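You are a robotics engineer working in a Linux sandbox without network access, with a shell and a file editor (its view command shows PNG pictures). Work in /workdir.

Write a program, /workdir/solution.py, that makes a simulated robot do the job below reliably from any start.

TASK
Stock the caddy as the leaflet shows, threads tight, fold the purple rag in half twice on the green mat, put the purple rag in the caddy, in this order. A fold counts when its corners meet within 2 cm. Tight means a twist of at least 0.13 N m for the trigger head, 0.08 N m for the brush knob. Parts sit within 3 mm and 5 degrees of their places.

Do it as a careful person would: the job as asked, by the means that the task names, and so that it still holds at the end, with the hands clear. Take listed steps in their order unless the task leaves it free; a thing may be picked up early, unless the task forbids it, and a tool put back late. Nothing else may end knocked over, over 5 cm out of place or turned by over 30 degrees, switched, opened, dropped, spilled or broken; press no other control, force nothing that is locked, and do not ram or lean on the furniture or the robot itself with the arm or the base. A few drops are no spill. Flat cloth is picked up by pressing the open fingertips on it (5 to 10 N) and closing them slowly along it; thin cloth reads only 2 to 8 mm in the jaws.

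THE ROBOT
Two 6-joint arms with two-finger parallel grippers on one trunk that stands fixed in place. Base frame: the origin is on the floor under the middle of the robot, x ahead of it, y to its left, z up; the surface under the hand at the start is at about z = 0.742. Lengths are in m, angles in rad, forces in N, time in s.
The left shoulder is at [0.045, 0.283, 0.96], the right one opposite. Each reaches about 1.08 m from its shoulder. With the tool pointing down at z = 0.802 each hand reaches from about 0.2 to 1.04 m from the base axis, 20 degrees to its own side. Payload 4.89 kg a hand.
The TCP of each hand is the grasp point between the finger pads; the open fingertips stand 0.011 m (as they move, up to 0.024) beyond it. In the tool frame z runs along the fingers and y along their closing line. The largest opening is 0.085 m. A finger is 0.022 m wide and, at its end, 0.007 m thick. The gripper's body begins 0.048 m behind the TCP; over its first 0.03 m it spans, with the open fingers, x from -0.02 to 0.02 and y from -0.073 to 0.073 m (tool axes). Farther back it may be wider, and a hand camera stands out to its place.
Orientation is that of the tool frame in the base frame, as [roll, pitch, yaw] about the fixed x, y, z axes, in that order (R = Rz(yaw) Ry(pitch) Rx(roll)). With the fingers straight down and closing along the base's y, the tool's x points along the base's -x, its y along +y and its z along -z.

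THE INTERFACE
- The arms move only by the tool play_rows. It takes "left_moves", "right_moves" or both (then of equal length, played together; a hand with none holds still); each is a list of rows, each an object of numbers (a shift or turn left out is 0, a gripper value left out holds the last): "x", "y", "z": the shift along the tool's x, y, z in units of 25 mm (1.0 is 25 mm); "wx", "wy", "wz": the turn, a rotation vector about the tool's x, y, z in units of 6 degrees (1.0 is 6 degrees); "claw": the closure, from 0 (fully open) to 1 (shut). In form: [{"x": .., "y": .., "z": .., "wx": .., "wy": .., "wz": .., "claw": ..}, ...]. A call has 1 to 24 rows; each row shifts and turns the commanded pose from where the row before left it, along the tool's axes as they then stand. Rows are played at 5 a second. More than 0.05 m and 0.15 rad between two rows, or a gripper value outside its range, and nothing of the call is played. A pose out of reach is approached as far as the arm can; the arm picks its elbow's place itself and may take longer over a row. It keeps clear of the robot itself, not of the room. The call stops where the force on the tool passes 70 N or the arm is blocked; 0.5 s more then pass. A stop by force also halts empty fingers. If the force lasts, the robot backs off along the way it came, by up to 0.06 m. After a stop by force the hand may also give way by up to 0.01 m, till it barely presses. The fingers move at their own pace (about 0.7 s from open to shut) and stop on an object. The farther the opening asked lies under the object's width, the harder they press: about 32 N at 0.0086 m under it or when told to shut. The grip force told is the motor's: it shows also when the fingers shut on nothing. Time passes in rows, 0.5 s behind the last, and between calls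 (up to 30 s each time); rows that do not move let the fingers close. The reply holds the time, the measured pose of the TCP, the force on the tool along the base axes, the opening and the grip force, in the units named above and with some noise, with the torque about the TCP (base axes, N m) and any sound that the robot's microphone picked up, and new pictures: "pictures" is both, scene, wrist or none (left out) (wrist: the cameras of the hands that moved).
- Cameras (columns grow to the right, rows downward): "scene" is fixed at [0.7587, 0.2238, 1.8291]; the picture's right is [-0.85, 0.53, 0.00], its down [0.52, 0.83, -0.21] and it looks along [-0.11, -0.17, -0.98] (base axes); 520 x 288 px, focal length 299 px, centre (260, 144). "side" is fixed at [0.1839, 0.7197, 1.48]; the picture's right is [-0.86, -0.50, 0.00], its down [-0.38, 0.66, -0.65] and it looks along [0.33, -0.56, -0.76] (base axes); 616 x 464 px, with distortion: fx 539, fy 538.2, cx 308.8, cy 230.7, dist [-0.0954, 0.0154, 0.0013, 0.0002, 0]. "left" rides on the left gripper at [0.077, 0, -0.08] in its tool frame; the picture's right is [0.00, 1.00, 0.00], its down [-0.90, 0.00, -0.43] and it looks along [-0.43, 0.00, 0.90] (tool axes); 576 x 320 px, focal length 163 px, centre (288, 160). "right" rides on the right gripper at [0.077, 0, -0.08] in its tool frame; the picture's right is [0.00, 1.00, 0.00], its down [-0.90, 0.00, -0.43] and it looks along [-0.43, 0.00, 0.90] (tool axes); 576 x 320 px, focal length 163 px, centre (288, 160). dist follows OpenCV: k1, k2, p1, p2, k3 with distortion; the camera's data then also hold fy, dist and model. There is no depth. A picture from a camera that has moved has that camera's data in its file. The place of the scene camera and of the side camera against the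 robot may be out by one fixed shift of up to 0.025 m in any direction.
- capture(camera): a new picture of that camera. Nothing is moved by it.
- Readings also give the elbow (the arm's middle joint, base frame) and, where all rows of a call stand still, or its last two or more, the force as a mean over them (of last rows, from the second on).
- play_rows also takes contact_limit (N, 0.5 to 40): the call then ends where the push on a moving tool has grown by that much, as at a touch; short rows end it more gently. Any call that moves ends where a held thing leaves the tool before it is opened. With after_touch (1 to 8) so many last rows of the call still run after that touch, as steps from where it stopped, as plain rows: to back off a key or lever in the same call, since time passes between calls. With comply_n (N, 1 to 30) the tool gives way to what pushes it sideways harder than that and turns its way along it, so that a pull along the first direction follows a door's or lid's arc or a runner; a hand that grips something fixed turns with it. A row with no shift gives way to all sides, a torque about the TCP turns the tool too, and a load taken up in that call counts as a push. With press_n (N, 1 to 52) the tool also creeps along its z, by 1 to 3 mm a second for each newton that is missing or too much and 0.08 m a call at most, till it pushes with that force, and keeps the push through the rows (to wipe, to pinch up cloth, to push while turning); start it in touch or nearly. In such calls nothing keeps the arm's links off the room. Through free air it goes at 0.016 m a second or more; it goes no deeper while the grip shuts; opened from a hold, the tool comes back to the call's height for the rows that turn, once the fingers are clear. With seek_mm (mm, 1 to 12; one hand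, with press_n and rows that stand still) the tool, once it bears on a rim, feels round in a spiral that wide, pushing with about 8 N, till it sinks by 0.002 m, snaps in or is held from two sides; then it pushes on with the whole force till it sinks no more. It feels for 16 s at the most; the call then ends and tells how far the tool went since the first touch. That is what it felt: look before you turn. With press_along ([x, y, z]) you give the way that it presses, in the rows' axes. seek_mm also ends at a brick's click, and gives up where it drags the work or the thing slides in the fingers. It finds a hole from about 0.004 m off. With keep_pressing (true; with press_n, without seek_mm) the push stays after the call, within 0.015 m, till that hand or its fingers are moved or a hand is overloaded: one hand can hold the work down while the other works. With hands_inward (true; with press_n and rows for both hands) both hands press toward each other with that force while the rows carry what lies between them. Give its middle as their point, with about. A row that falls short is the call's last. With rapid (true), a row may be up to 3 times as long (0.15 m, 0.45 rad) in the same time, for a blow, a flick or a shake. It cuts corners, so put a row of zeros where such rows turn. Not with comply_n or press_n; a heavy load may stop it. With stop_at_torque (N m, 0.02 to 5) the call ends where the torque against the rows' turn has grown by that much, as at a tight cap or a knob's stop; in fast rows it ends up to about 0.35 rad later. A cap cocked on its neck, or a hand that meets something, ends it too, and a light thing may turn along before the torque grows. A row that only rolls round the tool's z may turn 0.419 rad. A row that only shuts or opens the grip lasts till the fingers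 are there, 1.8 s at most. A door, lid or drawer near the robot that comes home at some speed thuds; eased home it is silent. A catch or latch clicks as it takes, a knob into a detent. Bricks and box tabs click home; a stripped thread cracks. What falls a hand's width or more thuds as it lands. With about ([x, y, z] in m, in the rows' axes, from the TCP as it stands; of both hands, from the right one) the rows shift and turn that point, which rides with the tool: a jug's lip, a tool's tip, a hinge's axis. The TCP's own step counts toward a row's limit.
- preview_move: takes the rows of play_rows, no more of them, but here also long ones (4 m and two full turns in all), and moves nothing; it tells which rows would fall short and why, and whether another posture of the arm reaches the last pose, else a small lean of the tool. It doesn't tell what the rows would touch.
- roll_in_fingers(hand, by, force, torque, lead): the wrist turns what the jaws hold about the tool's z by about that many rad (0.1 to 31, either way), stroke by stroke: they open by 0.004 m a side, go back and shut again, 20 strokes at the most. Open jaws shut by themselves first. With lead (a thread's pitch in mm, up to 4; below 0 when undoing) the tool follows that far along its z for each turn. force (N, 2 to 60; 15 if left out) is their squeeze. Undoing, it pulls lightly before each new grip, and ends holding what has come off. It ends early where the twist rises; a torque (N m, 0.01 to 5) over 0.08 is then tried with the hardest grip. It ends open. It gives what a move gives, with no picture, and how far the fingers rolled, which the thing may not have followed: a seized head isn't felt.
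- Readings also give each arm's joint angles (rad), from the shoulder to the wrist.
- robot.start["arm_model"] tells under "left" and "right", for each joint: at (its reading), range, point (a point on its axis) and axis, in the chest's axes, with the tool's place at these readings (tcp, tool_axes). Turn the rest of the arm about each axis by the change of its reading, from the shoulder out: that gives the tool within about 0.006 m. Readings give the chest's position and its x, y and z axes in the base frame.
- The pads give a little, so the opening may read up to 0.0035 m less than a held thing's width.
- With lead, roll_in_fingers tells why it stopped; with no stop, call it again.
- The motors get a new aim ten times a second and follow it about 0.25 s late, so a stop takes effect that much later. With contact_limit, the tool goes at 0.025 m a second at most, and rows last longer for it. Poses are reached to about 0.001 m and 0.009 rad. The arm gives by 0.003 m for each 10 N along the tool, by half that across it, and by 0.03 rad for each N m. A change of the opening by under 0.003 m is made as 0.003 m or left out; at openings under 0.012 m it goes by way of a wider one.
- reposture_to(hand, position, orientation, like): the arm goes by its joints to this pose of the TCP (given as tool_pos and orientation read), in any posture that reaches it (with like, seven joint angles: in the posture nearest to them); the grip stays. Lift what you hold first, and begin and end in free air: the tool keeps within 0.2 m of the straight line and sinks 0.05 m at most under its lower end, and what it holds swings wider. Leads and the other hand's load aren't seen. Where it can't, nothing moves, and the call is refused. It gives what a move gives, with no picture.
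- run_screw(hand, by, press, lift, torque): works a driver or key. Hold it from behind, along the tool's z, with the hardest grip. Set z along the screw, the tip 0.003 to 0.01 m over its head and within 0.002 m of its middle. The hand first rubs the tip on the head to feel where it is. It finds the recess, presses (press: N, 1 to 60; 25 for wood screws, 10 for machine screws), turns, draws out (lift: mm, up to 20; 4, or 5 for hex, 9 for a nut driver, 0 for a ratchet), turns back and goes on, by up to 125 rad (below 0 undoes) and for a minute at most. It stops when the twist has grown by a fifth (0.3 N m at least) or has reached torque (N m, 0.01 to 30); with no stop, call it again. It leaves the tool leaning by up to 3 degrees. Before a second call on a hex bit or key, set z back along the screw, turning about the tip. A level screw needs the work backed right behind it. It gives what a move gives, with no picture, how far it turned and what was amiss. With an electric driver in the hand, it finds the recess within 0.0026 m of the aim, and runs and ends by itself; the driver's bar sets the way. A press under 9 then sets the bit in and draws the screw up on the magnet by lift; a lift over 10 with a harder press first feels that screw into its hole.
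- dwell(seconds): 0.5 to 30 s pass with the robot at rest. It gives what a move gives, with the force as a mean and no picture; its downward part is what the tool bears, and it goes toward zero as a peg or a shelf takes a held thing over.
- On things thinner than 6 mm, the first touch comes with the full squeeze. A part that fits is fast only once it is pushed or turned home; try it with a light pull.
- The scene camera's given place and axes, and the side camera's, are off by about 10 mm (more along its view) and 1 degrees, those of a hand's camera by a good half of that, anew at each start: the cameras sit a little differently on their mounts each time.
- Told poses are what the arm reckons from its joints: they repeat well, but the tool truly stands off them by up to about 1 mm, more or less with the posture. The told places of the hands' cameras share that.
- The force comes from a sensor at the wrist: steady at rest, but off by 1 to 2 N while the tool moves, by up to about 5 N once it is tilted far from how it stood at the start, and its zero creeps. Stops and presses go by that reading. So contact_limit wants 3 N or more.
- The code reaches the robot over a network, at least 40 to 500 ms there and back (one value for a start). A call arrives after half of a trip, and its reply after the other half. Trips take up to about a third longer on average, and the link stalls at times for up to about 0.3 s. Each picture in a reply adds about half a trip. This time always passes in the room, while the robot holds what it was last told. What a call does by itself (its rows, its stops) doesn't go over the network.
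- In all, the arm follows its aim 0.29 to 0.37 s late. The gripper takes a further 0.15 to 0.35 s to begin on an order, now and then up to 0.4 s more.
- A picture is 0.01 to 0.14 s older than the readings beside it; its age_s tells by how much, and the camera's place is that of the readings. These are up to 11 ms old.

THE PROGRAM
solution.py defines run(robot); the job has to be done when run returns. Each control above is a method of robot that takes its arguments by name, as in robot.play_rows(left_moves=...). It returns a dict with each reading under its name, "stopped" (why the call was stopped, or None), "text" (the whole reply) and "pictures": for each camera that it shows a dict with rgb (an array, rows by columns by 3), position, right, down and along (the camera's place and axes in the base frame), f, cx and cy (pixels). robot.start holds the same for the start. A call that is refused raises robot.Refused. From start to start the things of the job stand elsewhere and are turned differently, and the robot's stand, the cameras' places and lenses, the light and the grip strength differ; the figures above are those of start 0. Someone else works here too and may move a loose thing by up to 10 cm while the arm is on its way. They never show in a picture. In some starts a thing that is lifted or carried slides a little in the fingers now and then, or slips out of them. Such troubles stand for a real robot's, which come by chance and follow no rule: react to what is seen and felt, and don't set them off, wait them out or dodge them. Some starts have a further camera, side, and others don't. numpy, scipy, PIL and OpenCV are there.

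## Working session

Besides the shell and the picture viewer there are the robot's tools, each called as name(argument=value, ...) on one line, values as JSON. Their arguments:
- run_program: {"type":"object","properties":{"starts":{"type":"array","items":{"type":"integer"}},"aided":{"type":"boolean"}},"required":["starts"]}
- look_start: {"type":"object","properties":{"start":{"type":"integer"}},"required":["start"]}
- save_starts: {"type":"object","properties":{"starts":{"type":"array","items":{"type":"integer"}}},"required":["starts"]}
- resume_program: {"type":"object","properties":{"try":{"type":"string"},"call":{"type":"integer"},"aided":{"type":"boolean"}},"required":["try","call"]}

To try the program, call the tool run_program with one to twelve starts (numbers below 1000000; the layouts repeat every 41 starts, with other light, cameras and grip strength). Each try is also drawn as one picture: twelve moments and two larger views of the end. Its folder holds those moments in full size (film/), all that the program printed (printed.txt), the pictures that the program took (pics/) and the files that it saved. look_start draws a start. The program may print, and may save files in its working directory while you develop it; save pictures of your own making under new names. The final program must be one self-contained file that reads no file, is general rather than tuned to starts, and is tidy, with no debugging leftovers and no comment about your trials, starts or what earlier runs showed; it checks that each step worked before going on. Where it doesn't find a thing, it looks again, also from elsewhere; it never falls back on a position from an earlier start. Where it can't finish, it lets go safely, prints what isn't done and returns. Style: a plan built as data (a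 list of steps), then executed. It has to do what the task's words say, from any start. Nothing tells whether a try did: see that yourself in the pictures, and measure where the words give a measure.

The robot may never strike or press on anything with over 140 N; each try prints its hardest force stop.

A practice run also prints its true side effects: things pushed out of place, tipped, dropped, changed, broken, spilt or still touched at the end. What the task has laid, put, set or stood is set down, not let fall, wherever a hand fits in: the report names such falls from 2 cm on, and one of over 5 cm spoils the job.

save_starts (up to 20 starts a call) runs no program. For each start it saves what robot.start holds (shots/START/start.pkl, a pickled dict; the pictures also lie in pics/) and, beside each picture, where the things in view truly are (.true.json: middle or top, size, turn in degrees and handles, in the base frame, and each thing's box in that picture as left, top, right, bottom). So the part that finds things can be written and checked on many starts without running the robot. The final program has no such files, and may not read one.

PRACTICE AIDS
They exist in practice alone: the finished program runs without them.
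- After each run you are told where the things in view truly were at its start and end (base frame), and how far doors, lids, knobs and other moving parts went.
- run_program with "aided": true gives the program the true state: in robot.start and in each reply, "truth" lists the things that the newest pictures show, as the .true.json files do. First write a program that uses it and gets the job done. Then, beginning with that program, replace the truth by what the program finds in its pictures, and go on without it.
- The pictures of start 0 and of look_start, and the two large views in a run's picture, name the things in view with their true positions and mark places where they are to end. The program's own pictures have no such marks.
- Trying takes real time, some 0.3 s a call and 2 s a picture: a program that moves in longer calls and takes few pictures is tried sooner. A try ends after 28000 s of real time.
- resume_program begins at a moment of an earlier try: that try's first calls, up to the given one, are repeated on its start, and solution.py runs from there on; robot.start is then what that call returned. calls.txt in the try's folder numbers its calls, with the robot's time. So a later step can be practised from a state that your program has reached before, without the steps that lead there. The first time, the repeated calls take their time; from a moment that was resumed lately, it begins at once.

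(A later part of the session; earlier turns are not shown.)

View /workdir/view/a.png

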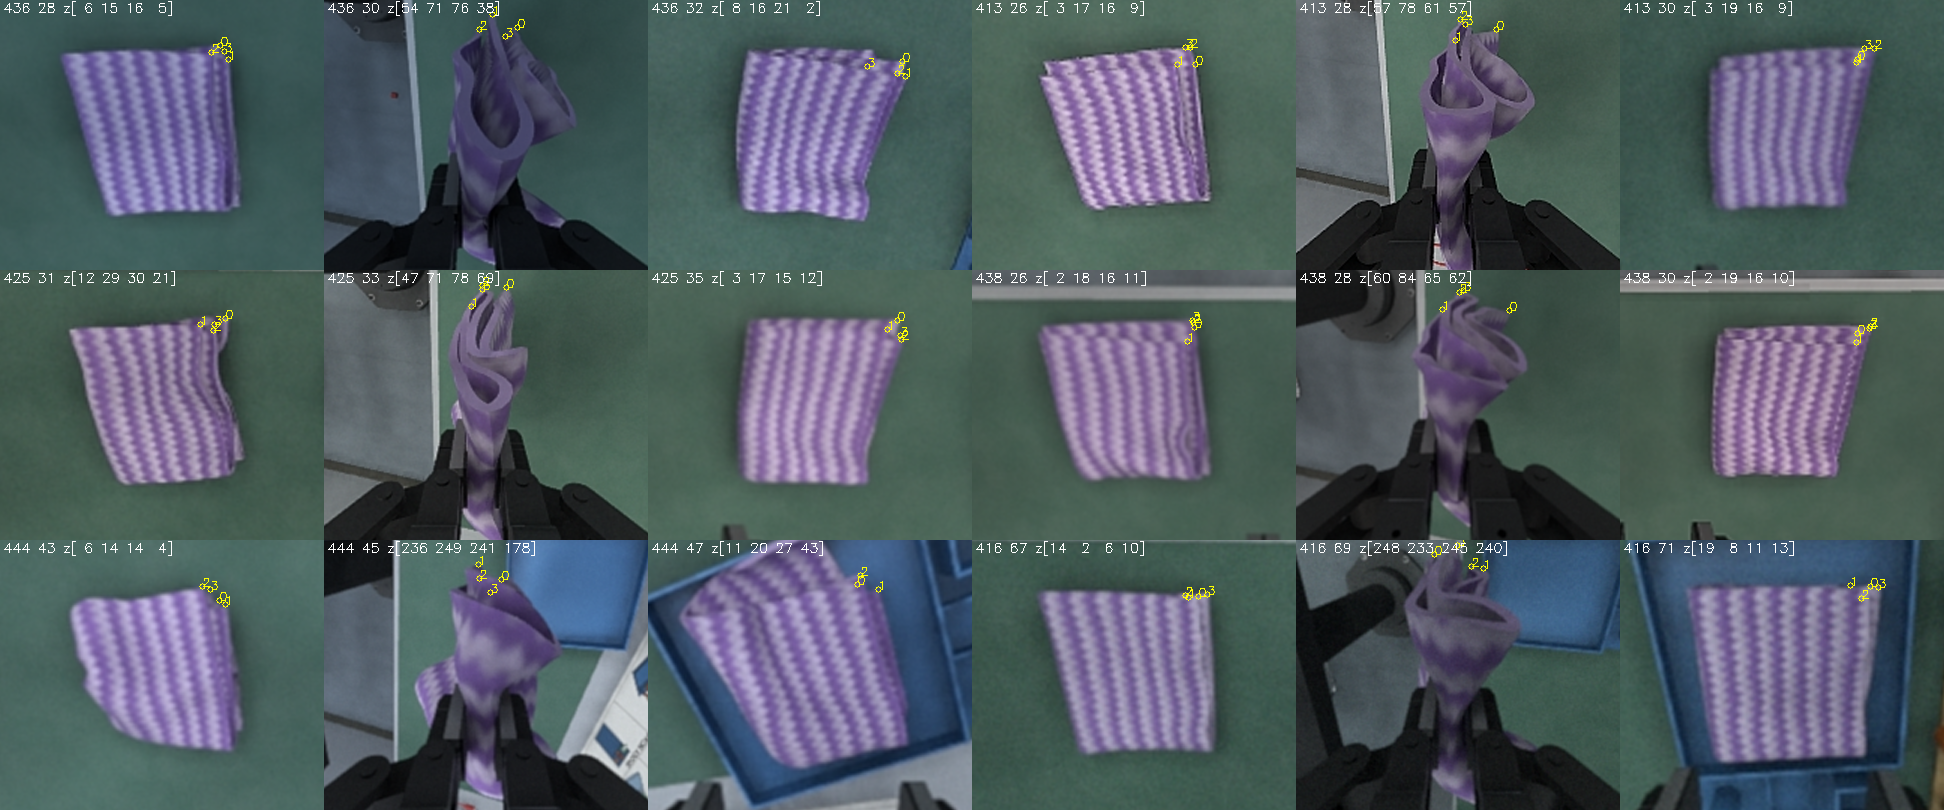

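```bash
cd /workdir; for r in 415 427; do echo "-- $r"; sed -n '/spread the rag/,$p' runs/035_start$r/dev.txt | grep -v "hem \|measures\|found\|check\|^ *File\|^    \|Traceback" | cut -c1-210 | head -24; done
```

```text
-- 415
 144 #50 v9 ===== spread the rag on the mat
 149 #53 v11 rag [ 0.813 -0.166] area 0.0304 open 0.37 top 54 d01,12,23,30,02,13 [100, 53, 199, 144, 114, 209] cz [ 2. 38.  2.  2.]
 149 #53 v11 spread [ 0.747 -0.31   0.742] 0.4886824732413105  NONE
 183 #58 v11   pinch right w 8.8 dz 7.1 [-0.7 -1.3  7.2]
 195 #64 v13 rag [ 0.65  -0.315] area 0.0365 open 0.45 top 57 d01,12,23,30,02,13 [179, 157, 253, 134, 250, 263] cz [ 6. 27.  2.  2.]
 197 #67 v15 rag [ 0.651 -0.315] area 0.0353 open 0.45 top 57 d01,12,23,30,02,13 [179, 157, 253, 134, 250, 263] cz [ 6. 27.  2.  2.]
 197 #67 v15 spread [ 0.747 -0.31   0.742] 0.4886824732413105  left tw0 lean3 c0.2 at [ 0.638 -0.211] right tw0 lean3 c0.0 at [ 0.603 -0.421]
 225 #71 v15   pinch left w 6.5 dz 3.6 [ 1.5 -0.1  7.3]
 236 #73 v15   pinch right w 6.1 dz 2.3 [0.1 2.1 6.8]
 245 #77 v15    slack 34
 245 #77 v15    slack -33
 259 #83 v17 rag [ 0.777 -0.28 ] area 0.0465 open 0.57 top 27 d01,12,23,30,02,13 [197, 290, 247, 285, 391, 92] cz [ 2.  5. 26.  9.]
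 259 #83 v17 spread [ 0.747 -0.31   0.742] 0.4886824732413105 doubled left tw180 lean5 c0.5 at [ 0.778 -0.106] right tw0 lean0 c0.0 at [ 0.728 -0.334]
 284 #87 v17   pinch left w 3.1 dz 5.3 [ 1.8 -0.3  7. ]
 296 #89 v17   pinch right w 4.4 dz 3.6 [-1.1  0.5  6.4]
 306 #93 v17    slack 25
 306 #93 v17    slack -23
 311 #94 v17 TROUBLE the rag slipped from the left hand
 311 #94 v17 ===== spread the rag on the mat
 338 #106 v22 rag [ 0.821 -0.455] area 0.0369 open 0.45 top 36 d01,12,23,30,02,13 [49, 99, 182, 217, 62, 230] cz [28. 14.  2. 25.]
 341 #109 v24 rag [ 0.83  -0.459] area 0.0353 open 0.45 top 36 d01,12,23,30,02,13 [49, 99, 182, 217, 62, 230] cz [28. 14.  2. 25.]
 341 #109 v24 spread [ 0.747 -0.31   0.742] 0.4886824732413105  NONE
 375 #114 v24   pinch right w 6.1 dz 7.0 [-1.4  0.1  6.8]
 386 #120 v26 rag [ 0.629 -0.358] area 0.0349 open 0.43 top 40 d01,12,23,30,02,13 [35, 151, 141, 185, 134, 198] cz [32.  3.  3. 25.]
-- 427
 134 #44 v9 ===== spread the rag on the mat
 138 #47 v11 rag [ 0.719 -0.069] area 0.0288 open 0.37 top 54 d01,12,23,30,02,13 [100, 53, 199, 144, 114, 209] cz [ 2. 38.  2.  2.]
 138 #47 v11 spread [ 0.64  -0.191  0.742] 0.001961484281057547  left tw0 lean3 c0.0 at [ 0.815 -0.043] right tw0 lean3 c0.0 at [ 0.681 -0.156]
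 158 #51 v11   pinch left w 9.7 dz 1.9 [-2.4  1.5  8.2]
 171 #53 v11   pinch right w 5.9 dz 4.4 [-1.7  0.3  6.9]
 180 #57 v11    slack -14
 180 #57 v11    slack 14
 193 #63 v13 rag [ 0.661 -0.198] area 0.0670 open 0.84 top 51 d01,12,23,30,02,13 [258, 239, 265, 268, 343, 384] cz [ 2.  2. 12.  2.]
 193 #63 v13 spread [ 0.64  -0.191  0.742] 0.001961484281057547  left tw0 lean3 c0.0 at [ 0.777 -0.071] right tw0 lean3 c0.0 at [ 0.773 -0.297]
 217 #67 v13   pinch left w 7.4 dz 2.1 [-1.7  1.5  7.4]
 229 #69 v13   pinch right w 5.5 dz 1.9 [-2.5 -0.5  7. ]
 238 #73 v13    slack -9
 238 #73 v13    slack 10
 252 #79 v15 rag [ 0.649 -0.191] area 0.0732 open 0.9 top 51 d01,12,23,30,02,13 [233, 269, 253, 269, 332, 391] cz [ 2.  2. 10.  2.]
 252 #79 v15 spread [ 0.64  -0.191  0.742] 0.001961484281057547  left tw0 lean3 c0.0 at [ 0.516 -0.11 ] right tw0 lean3 c0.0 at [ 0.525 -0.315]
 275 #83 v15   pinch left w 6.6 dz 2.0 [ 3.3 -0.3  7. ]
 288 #85 v15   pinch right w 6.2 dz 1.9 [ 0.4 -0.4  6.6]
 295 #89 v15    slack -23
 295 #89 v15    slack 22
 308 #95 v17 rag [ 0.668 -0.186] area 0.0695 open 0.87 top 49 d01,12,23,30,02,13 [259, 240, 275, 260, 378, 353] cz [26.  6.  2.  7.]
 308 #95 v17 spread [ 0.64  -0.191  0.742] 0.001961484281057547  left tw0 lean3 c0.0 at [ 0.545 -0.079] right tw0 lean3 c0.0 at [ 0.549 -0.31 ]
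 320 #97 v17 STOPPED stopped in row 20 (left hand): the force on the tool passed its limit at 70 N (the readings are from after the stop); the commanded pose is now the measured one
 320 #97 v17 NOT THERE clock: 320.3
left_tool_pos: [0.5434, -0.0781, 0.8414]
```

```bash
cd /workdir; F='hem \|measures\|found\|check\|^ *File\|^    \|Traceback\|slack\|^left_\|^right_\|^chest'; echo "-- 415"; sed -n '/ 386 #120/,$p' runs/035_start415/dev.txt | grep -v "$F" | cut -c1-170 | head -9; grep -A12 -m1 "NOT THERE" runs/035_start415/dev.txt | cut -c1-200| head -7; for r in 424 423 410; do echo "-- $r"; sed -n '/spread the rag/,$p' runs/035_start$r/dev.txt | grep -v "$F" | grep -v "pinch\|drag\|TRIAL" | sed -E 's/rag \[[^]]*\] area//; s/d01,12,23,30,02,13//; s/spread \[[^]]*\] [-0-9.e]+/spread/; s/lean[0-9]+ //g; s/ #[0-9]+//' | cut -c1-130 | uniq -f2 | head -36; done
```

```text
-- 415
 386 #120 v26 rag [ 0.629 -0.358] area 0.0349 open 0.43 top 40 d01,12,23,30,02,13 [35, 151, 141, 185, 134, 198] cz [32.  3.  3. 25.]
 389 #123 v28 rag [ 0.632 -0.356] area 0.0342 open 0.43 top 40 d01,12,23,30,02,13 [35, 151, 141, 185, 134, 198] cz [32.  3.  3. 25.]
 389 #123 v28 spread [ 0.747 -0.31   0.742] 0.4886824732413105  left tw0 lean6 c0.3 at [ 0.53 -0.37] right tw180 lean3 c0.2 at [ 0.692 -0.436]
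 402 #125 v28 NOT THERE clock: 401.8
 404 #126 v28 NOT THERE clock: 404.2
 406 #127 v28 NOT THERE clock: 406.4
 406 #127 v28 TROUBLE an arm was stopped on its way (it fell short)
 406 #127 v28 ===== spread the rag on the mat
 408 #128 v28 NOT THERE clock: 407.5
 402 #125 v28 NOT THERE clock: 401.8
left_tool_pos: [0.5536, -0.3216, 0.9747]
left_orientation: [3.108, 0.066, 2.66]
left_contact_force: [-0.5, -0.1, -0.3]
left_moment: [0.02, -0.06, 0.01]
left_width: 0.0476
left_grip_force: 0.1
-- 424
 150 v9 ===== spread the rag on the mat
 154 v11  0.0355 open 0.45 top 52  [92, 89, 251, 183, 130, 259] cz [ 2. 36.  2.  3.]
 154 v11 spread  left tw0 c0.0 at [ 0.739 -0.096] right tw0 c0.0 at [ 0.573 -0.225]
 211 v13  0.0741 open 0.9 top 38  [262, 240, 273, 274, 383, 357] cz [2. 2. 9. 2.]
 211 v13 spread  left tw0 c0.0 at [ 0.454 -0.007] right tw0 c0.0 at [ 0.448 -0.247]
 266 v15  0.0813 open 0.98 top 32  [270, 293, 267, 295, 401, 395] cz [11.  1.  2.  2.]
 266 v15 ===== fold the rag the first time
 268 v17  0.0816 open 0.98 top 32  [270, 293, 267, 295, 401, 395] cz [11.  1.  2.  2.]
 268 v17 fold [-0.999 -0.034  0.   ] left tw0 c0.0 at [ 0.736 -0.023] right tw0 c0.0 at [ 0.742 -0.274]
 308 v21  0.0403 open 0.5 top 35  [266, 17, 268, 12, 265, 270] cz [15. 18.  2.  4.]
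 308 v21 ===== fold the rag the second time
 310 v23  0.0400 open 0.5 top 35  [266, 17, 268, 12, 265, 270] cz [15. 18.  2.  4.]
 310 v23 fold [-0.03  1.    0.  ] right tw0 c0.0 at [ 0.518 -0.287]
 345 v26  0.0204 open 0.27 top 48  [8, 38, 51, 8, 43, 16] cz [11. 18. 36.  4.]
 345 v26 TROUBLE the corners don't meet
 345 v26 ===== fold the rag the first time
 347 v28  0.0211 open 0.27 top 48  [8, 38, 51, 8, 43, 16] cz [11. 18. 36.  4.]
 347 v28 TROUBLE the rag no longer lies ready
 347 v28 ===== spread the rag on the mat
 349 v30  0.0210 open 0.27 top 48  [8, 38, 51, 8, 43, 16] cz [11. 18. 36.  4.]
 349 v30 spread doubled NONE
 395 v32  0.0338 open 0.42 top 37  [183, 234, 247, 141, 330, 43] cz [ 3. 14.  7.  5.]
 395 v32 spread  left tw0 c0.0 at [ 0.492 -0.111] right tw0 c0.0 at [ 0.414 -0.276]
 464 v34  0.0397 open 0.49 top 43  [251, 179, 275, 235, 341, 97] cz [43. 11.  2.  2.]
 466 v36  0.0401 open 0.49 top 43  [251, 179, 275, 235, 341, 97] cz [43. 11.  2.  2.]
 466 v36 spread doubled left tw0 c0.0 at [ 0.504 -0.019] right tw0 c0.0 at [ 0.686 -0.241]
 520 v38  0.0315 open 0.37 top 33  [223, 146, 209, 190, 365, 122] cz [7. 6. 2. 3.]
 522 v40  0.0302 open 0.37 top 33  [223, 146, 209, 190, 365, 122] cz [7. 6. 2. 3.]
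 522 v40 spread doubled left tw0 c0.0 at [ 0.619 -0.151] right tw0 c0.0 at [ 0.674 -0.305]
 568 v42  0.0541 open 0.64 top 53  [135, 158, 274, 229, 275, 250] cz [53.  2.  3. 20.]
 568 v42 TROUBLE the rag doesn't lie flat
 568 v42 ===== spread the rag on the mat
 592 v47  0.0535 open 0.64 top 53  [135, 158, 274, 229, 275, 250] cz [53.  2.  3. 20.]
 592 v47 spread  left tw0 c0.0 at [ 0.719 -0.032] right tw0 c0.0 at [ 0.478 -0.062]
 656 v49  0.0809 open 0.99 top 30  [260, 290, 276, 293, 397, 394] cz [ 2.  2. 15. 12.]
 656 v49 ===== fold the rag the first time
-- 423
 166 v9 ===== spread the rag on the mat
 170 v11  0.0296 open 0.37 top 54  [100, 53, 200, 144, 113, 211] cz [ 2. 38.  2.  2.]
 170 v11 spread  left tw0 c0.0 at [0.715 0.006] right tw0 c0.0 at [ 0.579 -0.108]
 230 v13  0.0771 open 0.95 top 47  [276, 265, 266, 294, 396, 382] cz [6. 2. 7. 2.]
 230 v13 spread  left tw0 c0.0 at [ 0.434 -0.034] right tw0 c0.0 at [ 0.463 -0.271]
 292 v15  0.0793 open 0.97 top 49  [276, 268, 275, 294, 389, 397] cz [11. 11.  5.  5.]
 292 v15 ===== fold the rag the first time
 295 v17  0.0791 open 0.97 top 49  [276, 268, 275, 294, 389, 397] cz [11. 11.  5.  5.]
 295 v17 fold [-1.     0.003  0.   ] left tw0 c0.0 at [ 0.705 -0.032] right tw0 c0.0 at [ 0.7   -0.284]
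 343 v21  0.0391 open 0.48 top 56  [258, 29, 275, 23, 255, 276] cz [3. 8. 7. 5.]
 343 v21 TROUBLE the corners don't meet
 343 v21 ===== spread the rag on the mat
 346 v23  0.0392 open 0.48 top 56  [258, 29, 275, 23, 255, 276] cz [3. 8. 7. 5.]
 346 v23 spread doubled left tw0 c0.0 at [ 0.465 -0.046] right tw0 c0.0 at [ 0.469 -0.261]
 406 v25  0.0745 open 0.92 top 45  [275, 279, 274, 268, 399, 375] cz [3. 2. 6. 4.]
 406 v25 ===== fold the rag the first time
 409 v27  0.0746 open 0.92 top 45  [275, 279, 274, 268, 399, 375] cz [3. 2. 6. 4.]
 409 v27 fold [-0.987  0.162  0.   ] left tw0 c0.0 at [ 0.743 -0.042] right tw0 c0.0 at [ 0.689 -0.291]
 443 v27 TROUBLE the right hand didn't get hold of the rag
 443 v27 ===== fold the rag the first time
 469 v32  0.0751 open 0.93 top 41  [275, 267, 276, 271, 391, 380] cz [1. 2. 6. 5.]
 469 v32 fold [-0.984  0.177  0.   ] left tw0 c0.0 at [ 0.745 -0.044] right tw0 c0.0 at [ 0.686 -0.289]
 505 v32 TROUBLE the right hand didn't get hold of the rag
 505 v32 ===== fold the rag the first time
 532 v37  0.0766 open 0.95 top 42  [275, 271, 276, 283, 398, 384] cz [1. 2. 7. 5.]
 532 v37 fold [-0.985  0.173  0.   ] left tw0 c0.5 at [ 0.747 -0.039] right tw0 c0.0 at [ 0.693 -0.288]
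 576 v41  0.0353 open 0.44 top 47  [274, 52, 276, 47, 285, 273] cz [31. 13.  4.  6.]
 576 v41 TROUBLE the corners don't meet
 576 v41 ===== spread the rag on the mat
 579 v43  0.0355 open 0.44 top 47  [274, 52, 276, 47, 285, 273] cz [31. 13.  4.  6.]
 579 v43 spread doubled left tw0 c0.0 at [ 0.539 -0.006] right tw0 c0.0 at [ 0.486 -0.215]
 629 v45  0.0730 open 0.88 top 51  [272, 210, 274, 292, 374, 362] cz [4. 2. 3. 5.]
 629 v45 spread  left tw0 c0.0 at [ 0.708 -0.036] right tw0 c0.0 at [ 0.701 -0.268]
 686 v47  0.0759 open 0.93 top 52  [275, 223, 274, 296, 380, 372] cz [6. 2. 3. 5.]
 686 v47 spread  left tw0 c0.0 at [ 0.443 -0.067] right tw0 c0.0 at [ 0.494 -0.303]
 756 v49  0.0785 open 0.96 top 52  [278, 265, 276, 295, 399, 388] cz [ 4.  3. 14.  5.]
-- 410
 158 v9 ===== spread the rag on the mat
 162 v11  0.0295 open 0.37 top 54  [100, 53, 200, 144, 113, 211] cz [ 2. 38.  2.  2.]
 162 v11 spread  left tw0 c0.0 at [0.766 0.005] right tw0 c0.0 at [ 0.63  -0.107]
 217 v13  0.0807 open 1.0 top 13  [277, 292, 268, 295, 398, 403] cz [ 4.  2. 12.  2.]
 217 v13 ===== fold the rag the first time
 220 v15  0.0806 open 1.0 top 13  [277, 292, 268, 295, 398, 403] cz [ 4.  2. 12.  2.]
 220 v15 fold [-0.999 -0.038  0.   ] left tw0 c0.0 at [ 0.753 -0.048] right tw0 c0.0 at [ 0.76  -0.294]
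 264 v19  0.0404 open 0.51 top 17  [276, 11, 274, 11, 271, 279] cz [ 2.  2.  3. 13.]
 264 v19 ===== fold the rag the second time
 267 v21  0.0405 open 0.51 top 17  [276, 11, 274, 11, 271, 279] cz [ 2.  2.  3. 13.]
 267 v21 fold [-0.023  1.     0.   ] right tw0 c0.0 at [ 0.539 -0.304]
 299 v24  0.0199 open 0.26 top 30  [23, 13, 6, 8, 14, 17] cz [ 2. 23. 16. 10.]
 314 v25 patted
 318 v27  0.0199 open 0.26 top 30  [20, 10, 7, 7, 14, 15] cz [ 2. 20. 16.  9.]
 350 v30  0.0194 open 0.25 top 37  [24, 13, 6, 8, 14, 19] cz [ 2. 21. 15. 10.]
 353 v32  0.0193 open 0.25 top 37  [24, 13, 6, 8, 14, 19] cz [ 2. 21. 15. 10.]
 384 v35  0.0196 open 0.25 top 40  [29, 14, 14, 12, 16, 26] cz [ 2. 22. 16. 10.]
 418 v40  0.0202 open 0.27 top 35  [41, 13, 15, 14, 28, 27] cz [ 2. 21. 15. 10.]
 421 v42  0.0204 open 0.27 top 35  [41, 13, 15, 14, 28, 27] cz [ 2. 21. 15. 10.]
 421 v42 ===== spread the rag on the mat
 423 v44  0.0210 open 0.27 top 35  [41, 13, 15, 14, 28, 27] cz [ 2. 21. 15. 10.]
 423 v44 spread doubled NONE
 473 v46  0.0313 open 0.39 top 31  [269, 15, 270, 9, 274, 266] cz [ 7. 13.  6.  2.]
 473 v46 spread  left tw0 c0.0 at [ 0.731 -0.16 ] right tw0 c0.0 at [ 0.494 -0.183]
 539 v48  0.0409 open 0.51 top 21  [271, 18, 269, 19, 271, 270] cz [ 2.  2.  9. 15.]
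 542 v50  0.0410 open 0.51 top 21  [271, 18, 269, 19, 271, 270] cz [ 2.  2.  9. 15.]
 542 v50 spread doubled left tw0 c0.0 at [ 0.74  -0.075] right tw0 c0.0 at [ 0.749 -0.285]
 593 v52  0.0435 open 0.53 top 30  [188, 207, 271, 24, 275, 184] cz [ 6.  2.  2. 30.]
 596 v54  0.0436 open 0.53 top 30  [188, 207, 271, 24, 275, 184] cz [ 6.  2.  2. 30.]
 596 v54 spread doubled left tw0 c0.0 at [ 0.728 -0.075] right tw0 c0.0 at [ 0.742 -0.289]
 652 v56  0.0421 open 0.51 top 29  [259, 243, 271, 13, 272, 258] cz [ 3.  2.  2. 16.]
 652 v56 TROUBLE the rag doesn't lie flat
 652 v56 ===== spread the rag on the mat
 678 v61  0.0421 open 0.51 top 29  [259, 243, 271, 13, 272, 258] cz [ 3.  2.  2. 16.]
 678 v61 spread  left tw0 c0.0 at [ 0.742 -0.062] right tw0 c0.0 at [ 0.751 -0.301]
 734 v63  0.0458 open 0.57 top 30  [262, 276, 270, 16, 272, 266] cz [ 5. 10.  3. 21.]
```

```bash
cd /workdir; export OMP_NUM_THREADS=1; grep -A7 "NOT THERE" runs/035_start415/dev.txt | grep "NOT\|tool_pos\|orient" | paste - - - | cut -c1-150 | head -8; sed -n '124,132p' runs/035_start415/calls.txt | cut -c1-260; ls runs/035_start415/film | tail -3; grep -l "fell short" runs/0{28,29,30,31}_*/dev.txt
```

```text
 402 #125 v28 NOT THERE clock: 401.8	left_tool_pos: [0.5536, -0.3216, 0.9747]	left_orientation: [3.108, 0.066, 2.66]
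 404 #126 v28 NOT THERE clock: 404.2	left_tool_pos: [0.5238, -0.3554, 0.9422]	left_orientation: [3.082, 0.085, 2.47]
 406 #127 v28 NOT THERE clock: 406.4	left_tool_pos: [0.5249, -0.3616, 0.9202]	left_orientation: [3.082, 0.091, 2.452]
 408 #128 v28 NOT THERE clock: 407.5	left_tool_pos: [0.5249, -0.3615, 0.9201]	left_orientation: [3.082, 0.091, 2.452]
 409 #129 v28 NOT THERE clock: 408.7	left_tool_pos: [0.5249, -0.3615, 0.9201]	left_orientation: [3.082, 0.091, 2.452]
 410 #130 v28 NOT THERE clock: 409.8	left_tool_pos: [0.5249, -0.3615, 0.9201]	left_orientation: [3.082, 0.091, 2.452]
 411 #131 v28 NOT THERE clock: 411.0	left_tool_pos: [0.5249, -0.3615, 0.9201]	left_orientation: [3.082, 0.091, 2.452]
 412 #132 v28 NOT THERE clock: 412.1	left_tool_pos: [0.5249, -0.3615, 0.9201]	left_orientation: [3.082, 0.091, 2.452]
124 399.6 s play_rows
125 401.8 s play_rows
126 404.2 s play_rows
127 406.4 s play_rows
128 407.5 s play_rows
129 408.7 s play_rows
130 409.8 s play_rows
131 411.0 s play_rows
132 412.1 s play_rows
09_319s.png
10_378s.png
11_426s.png
```

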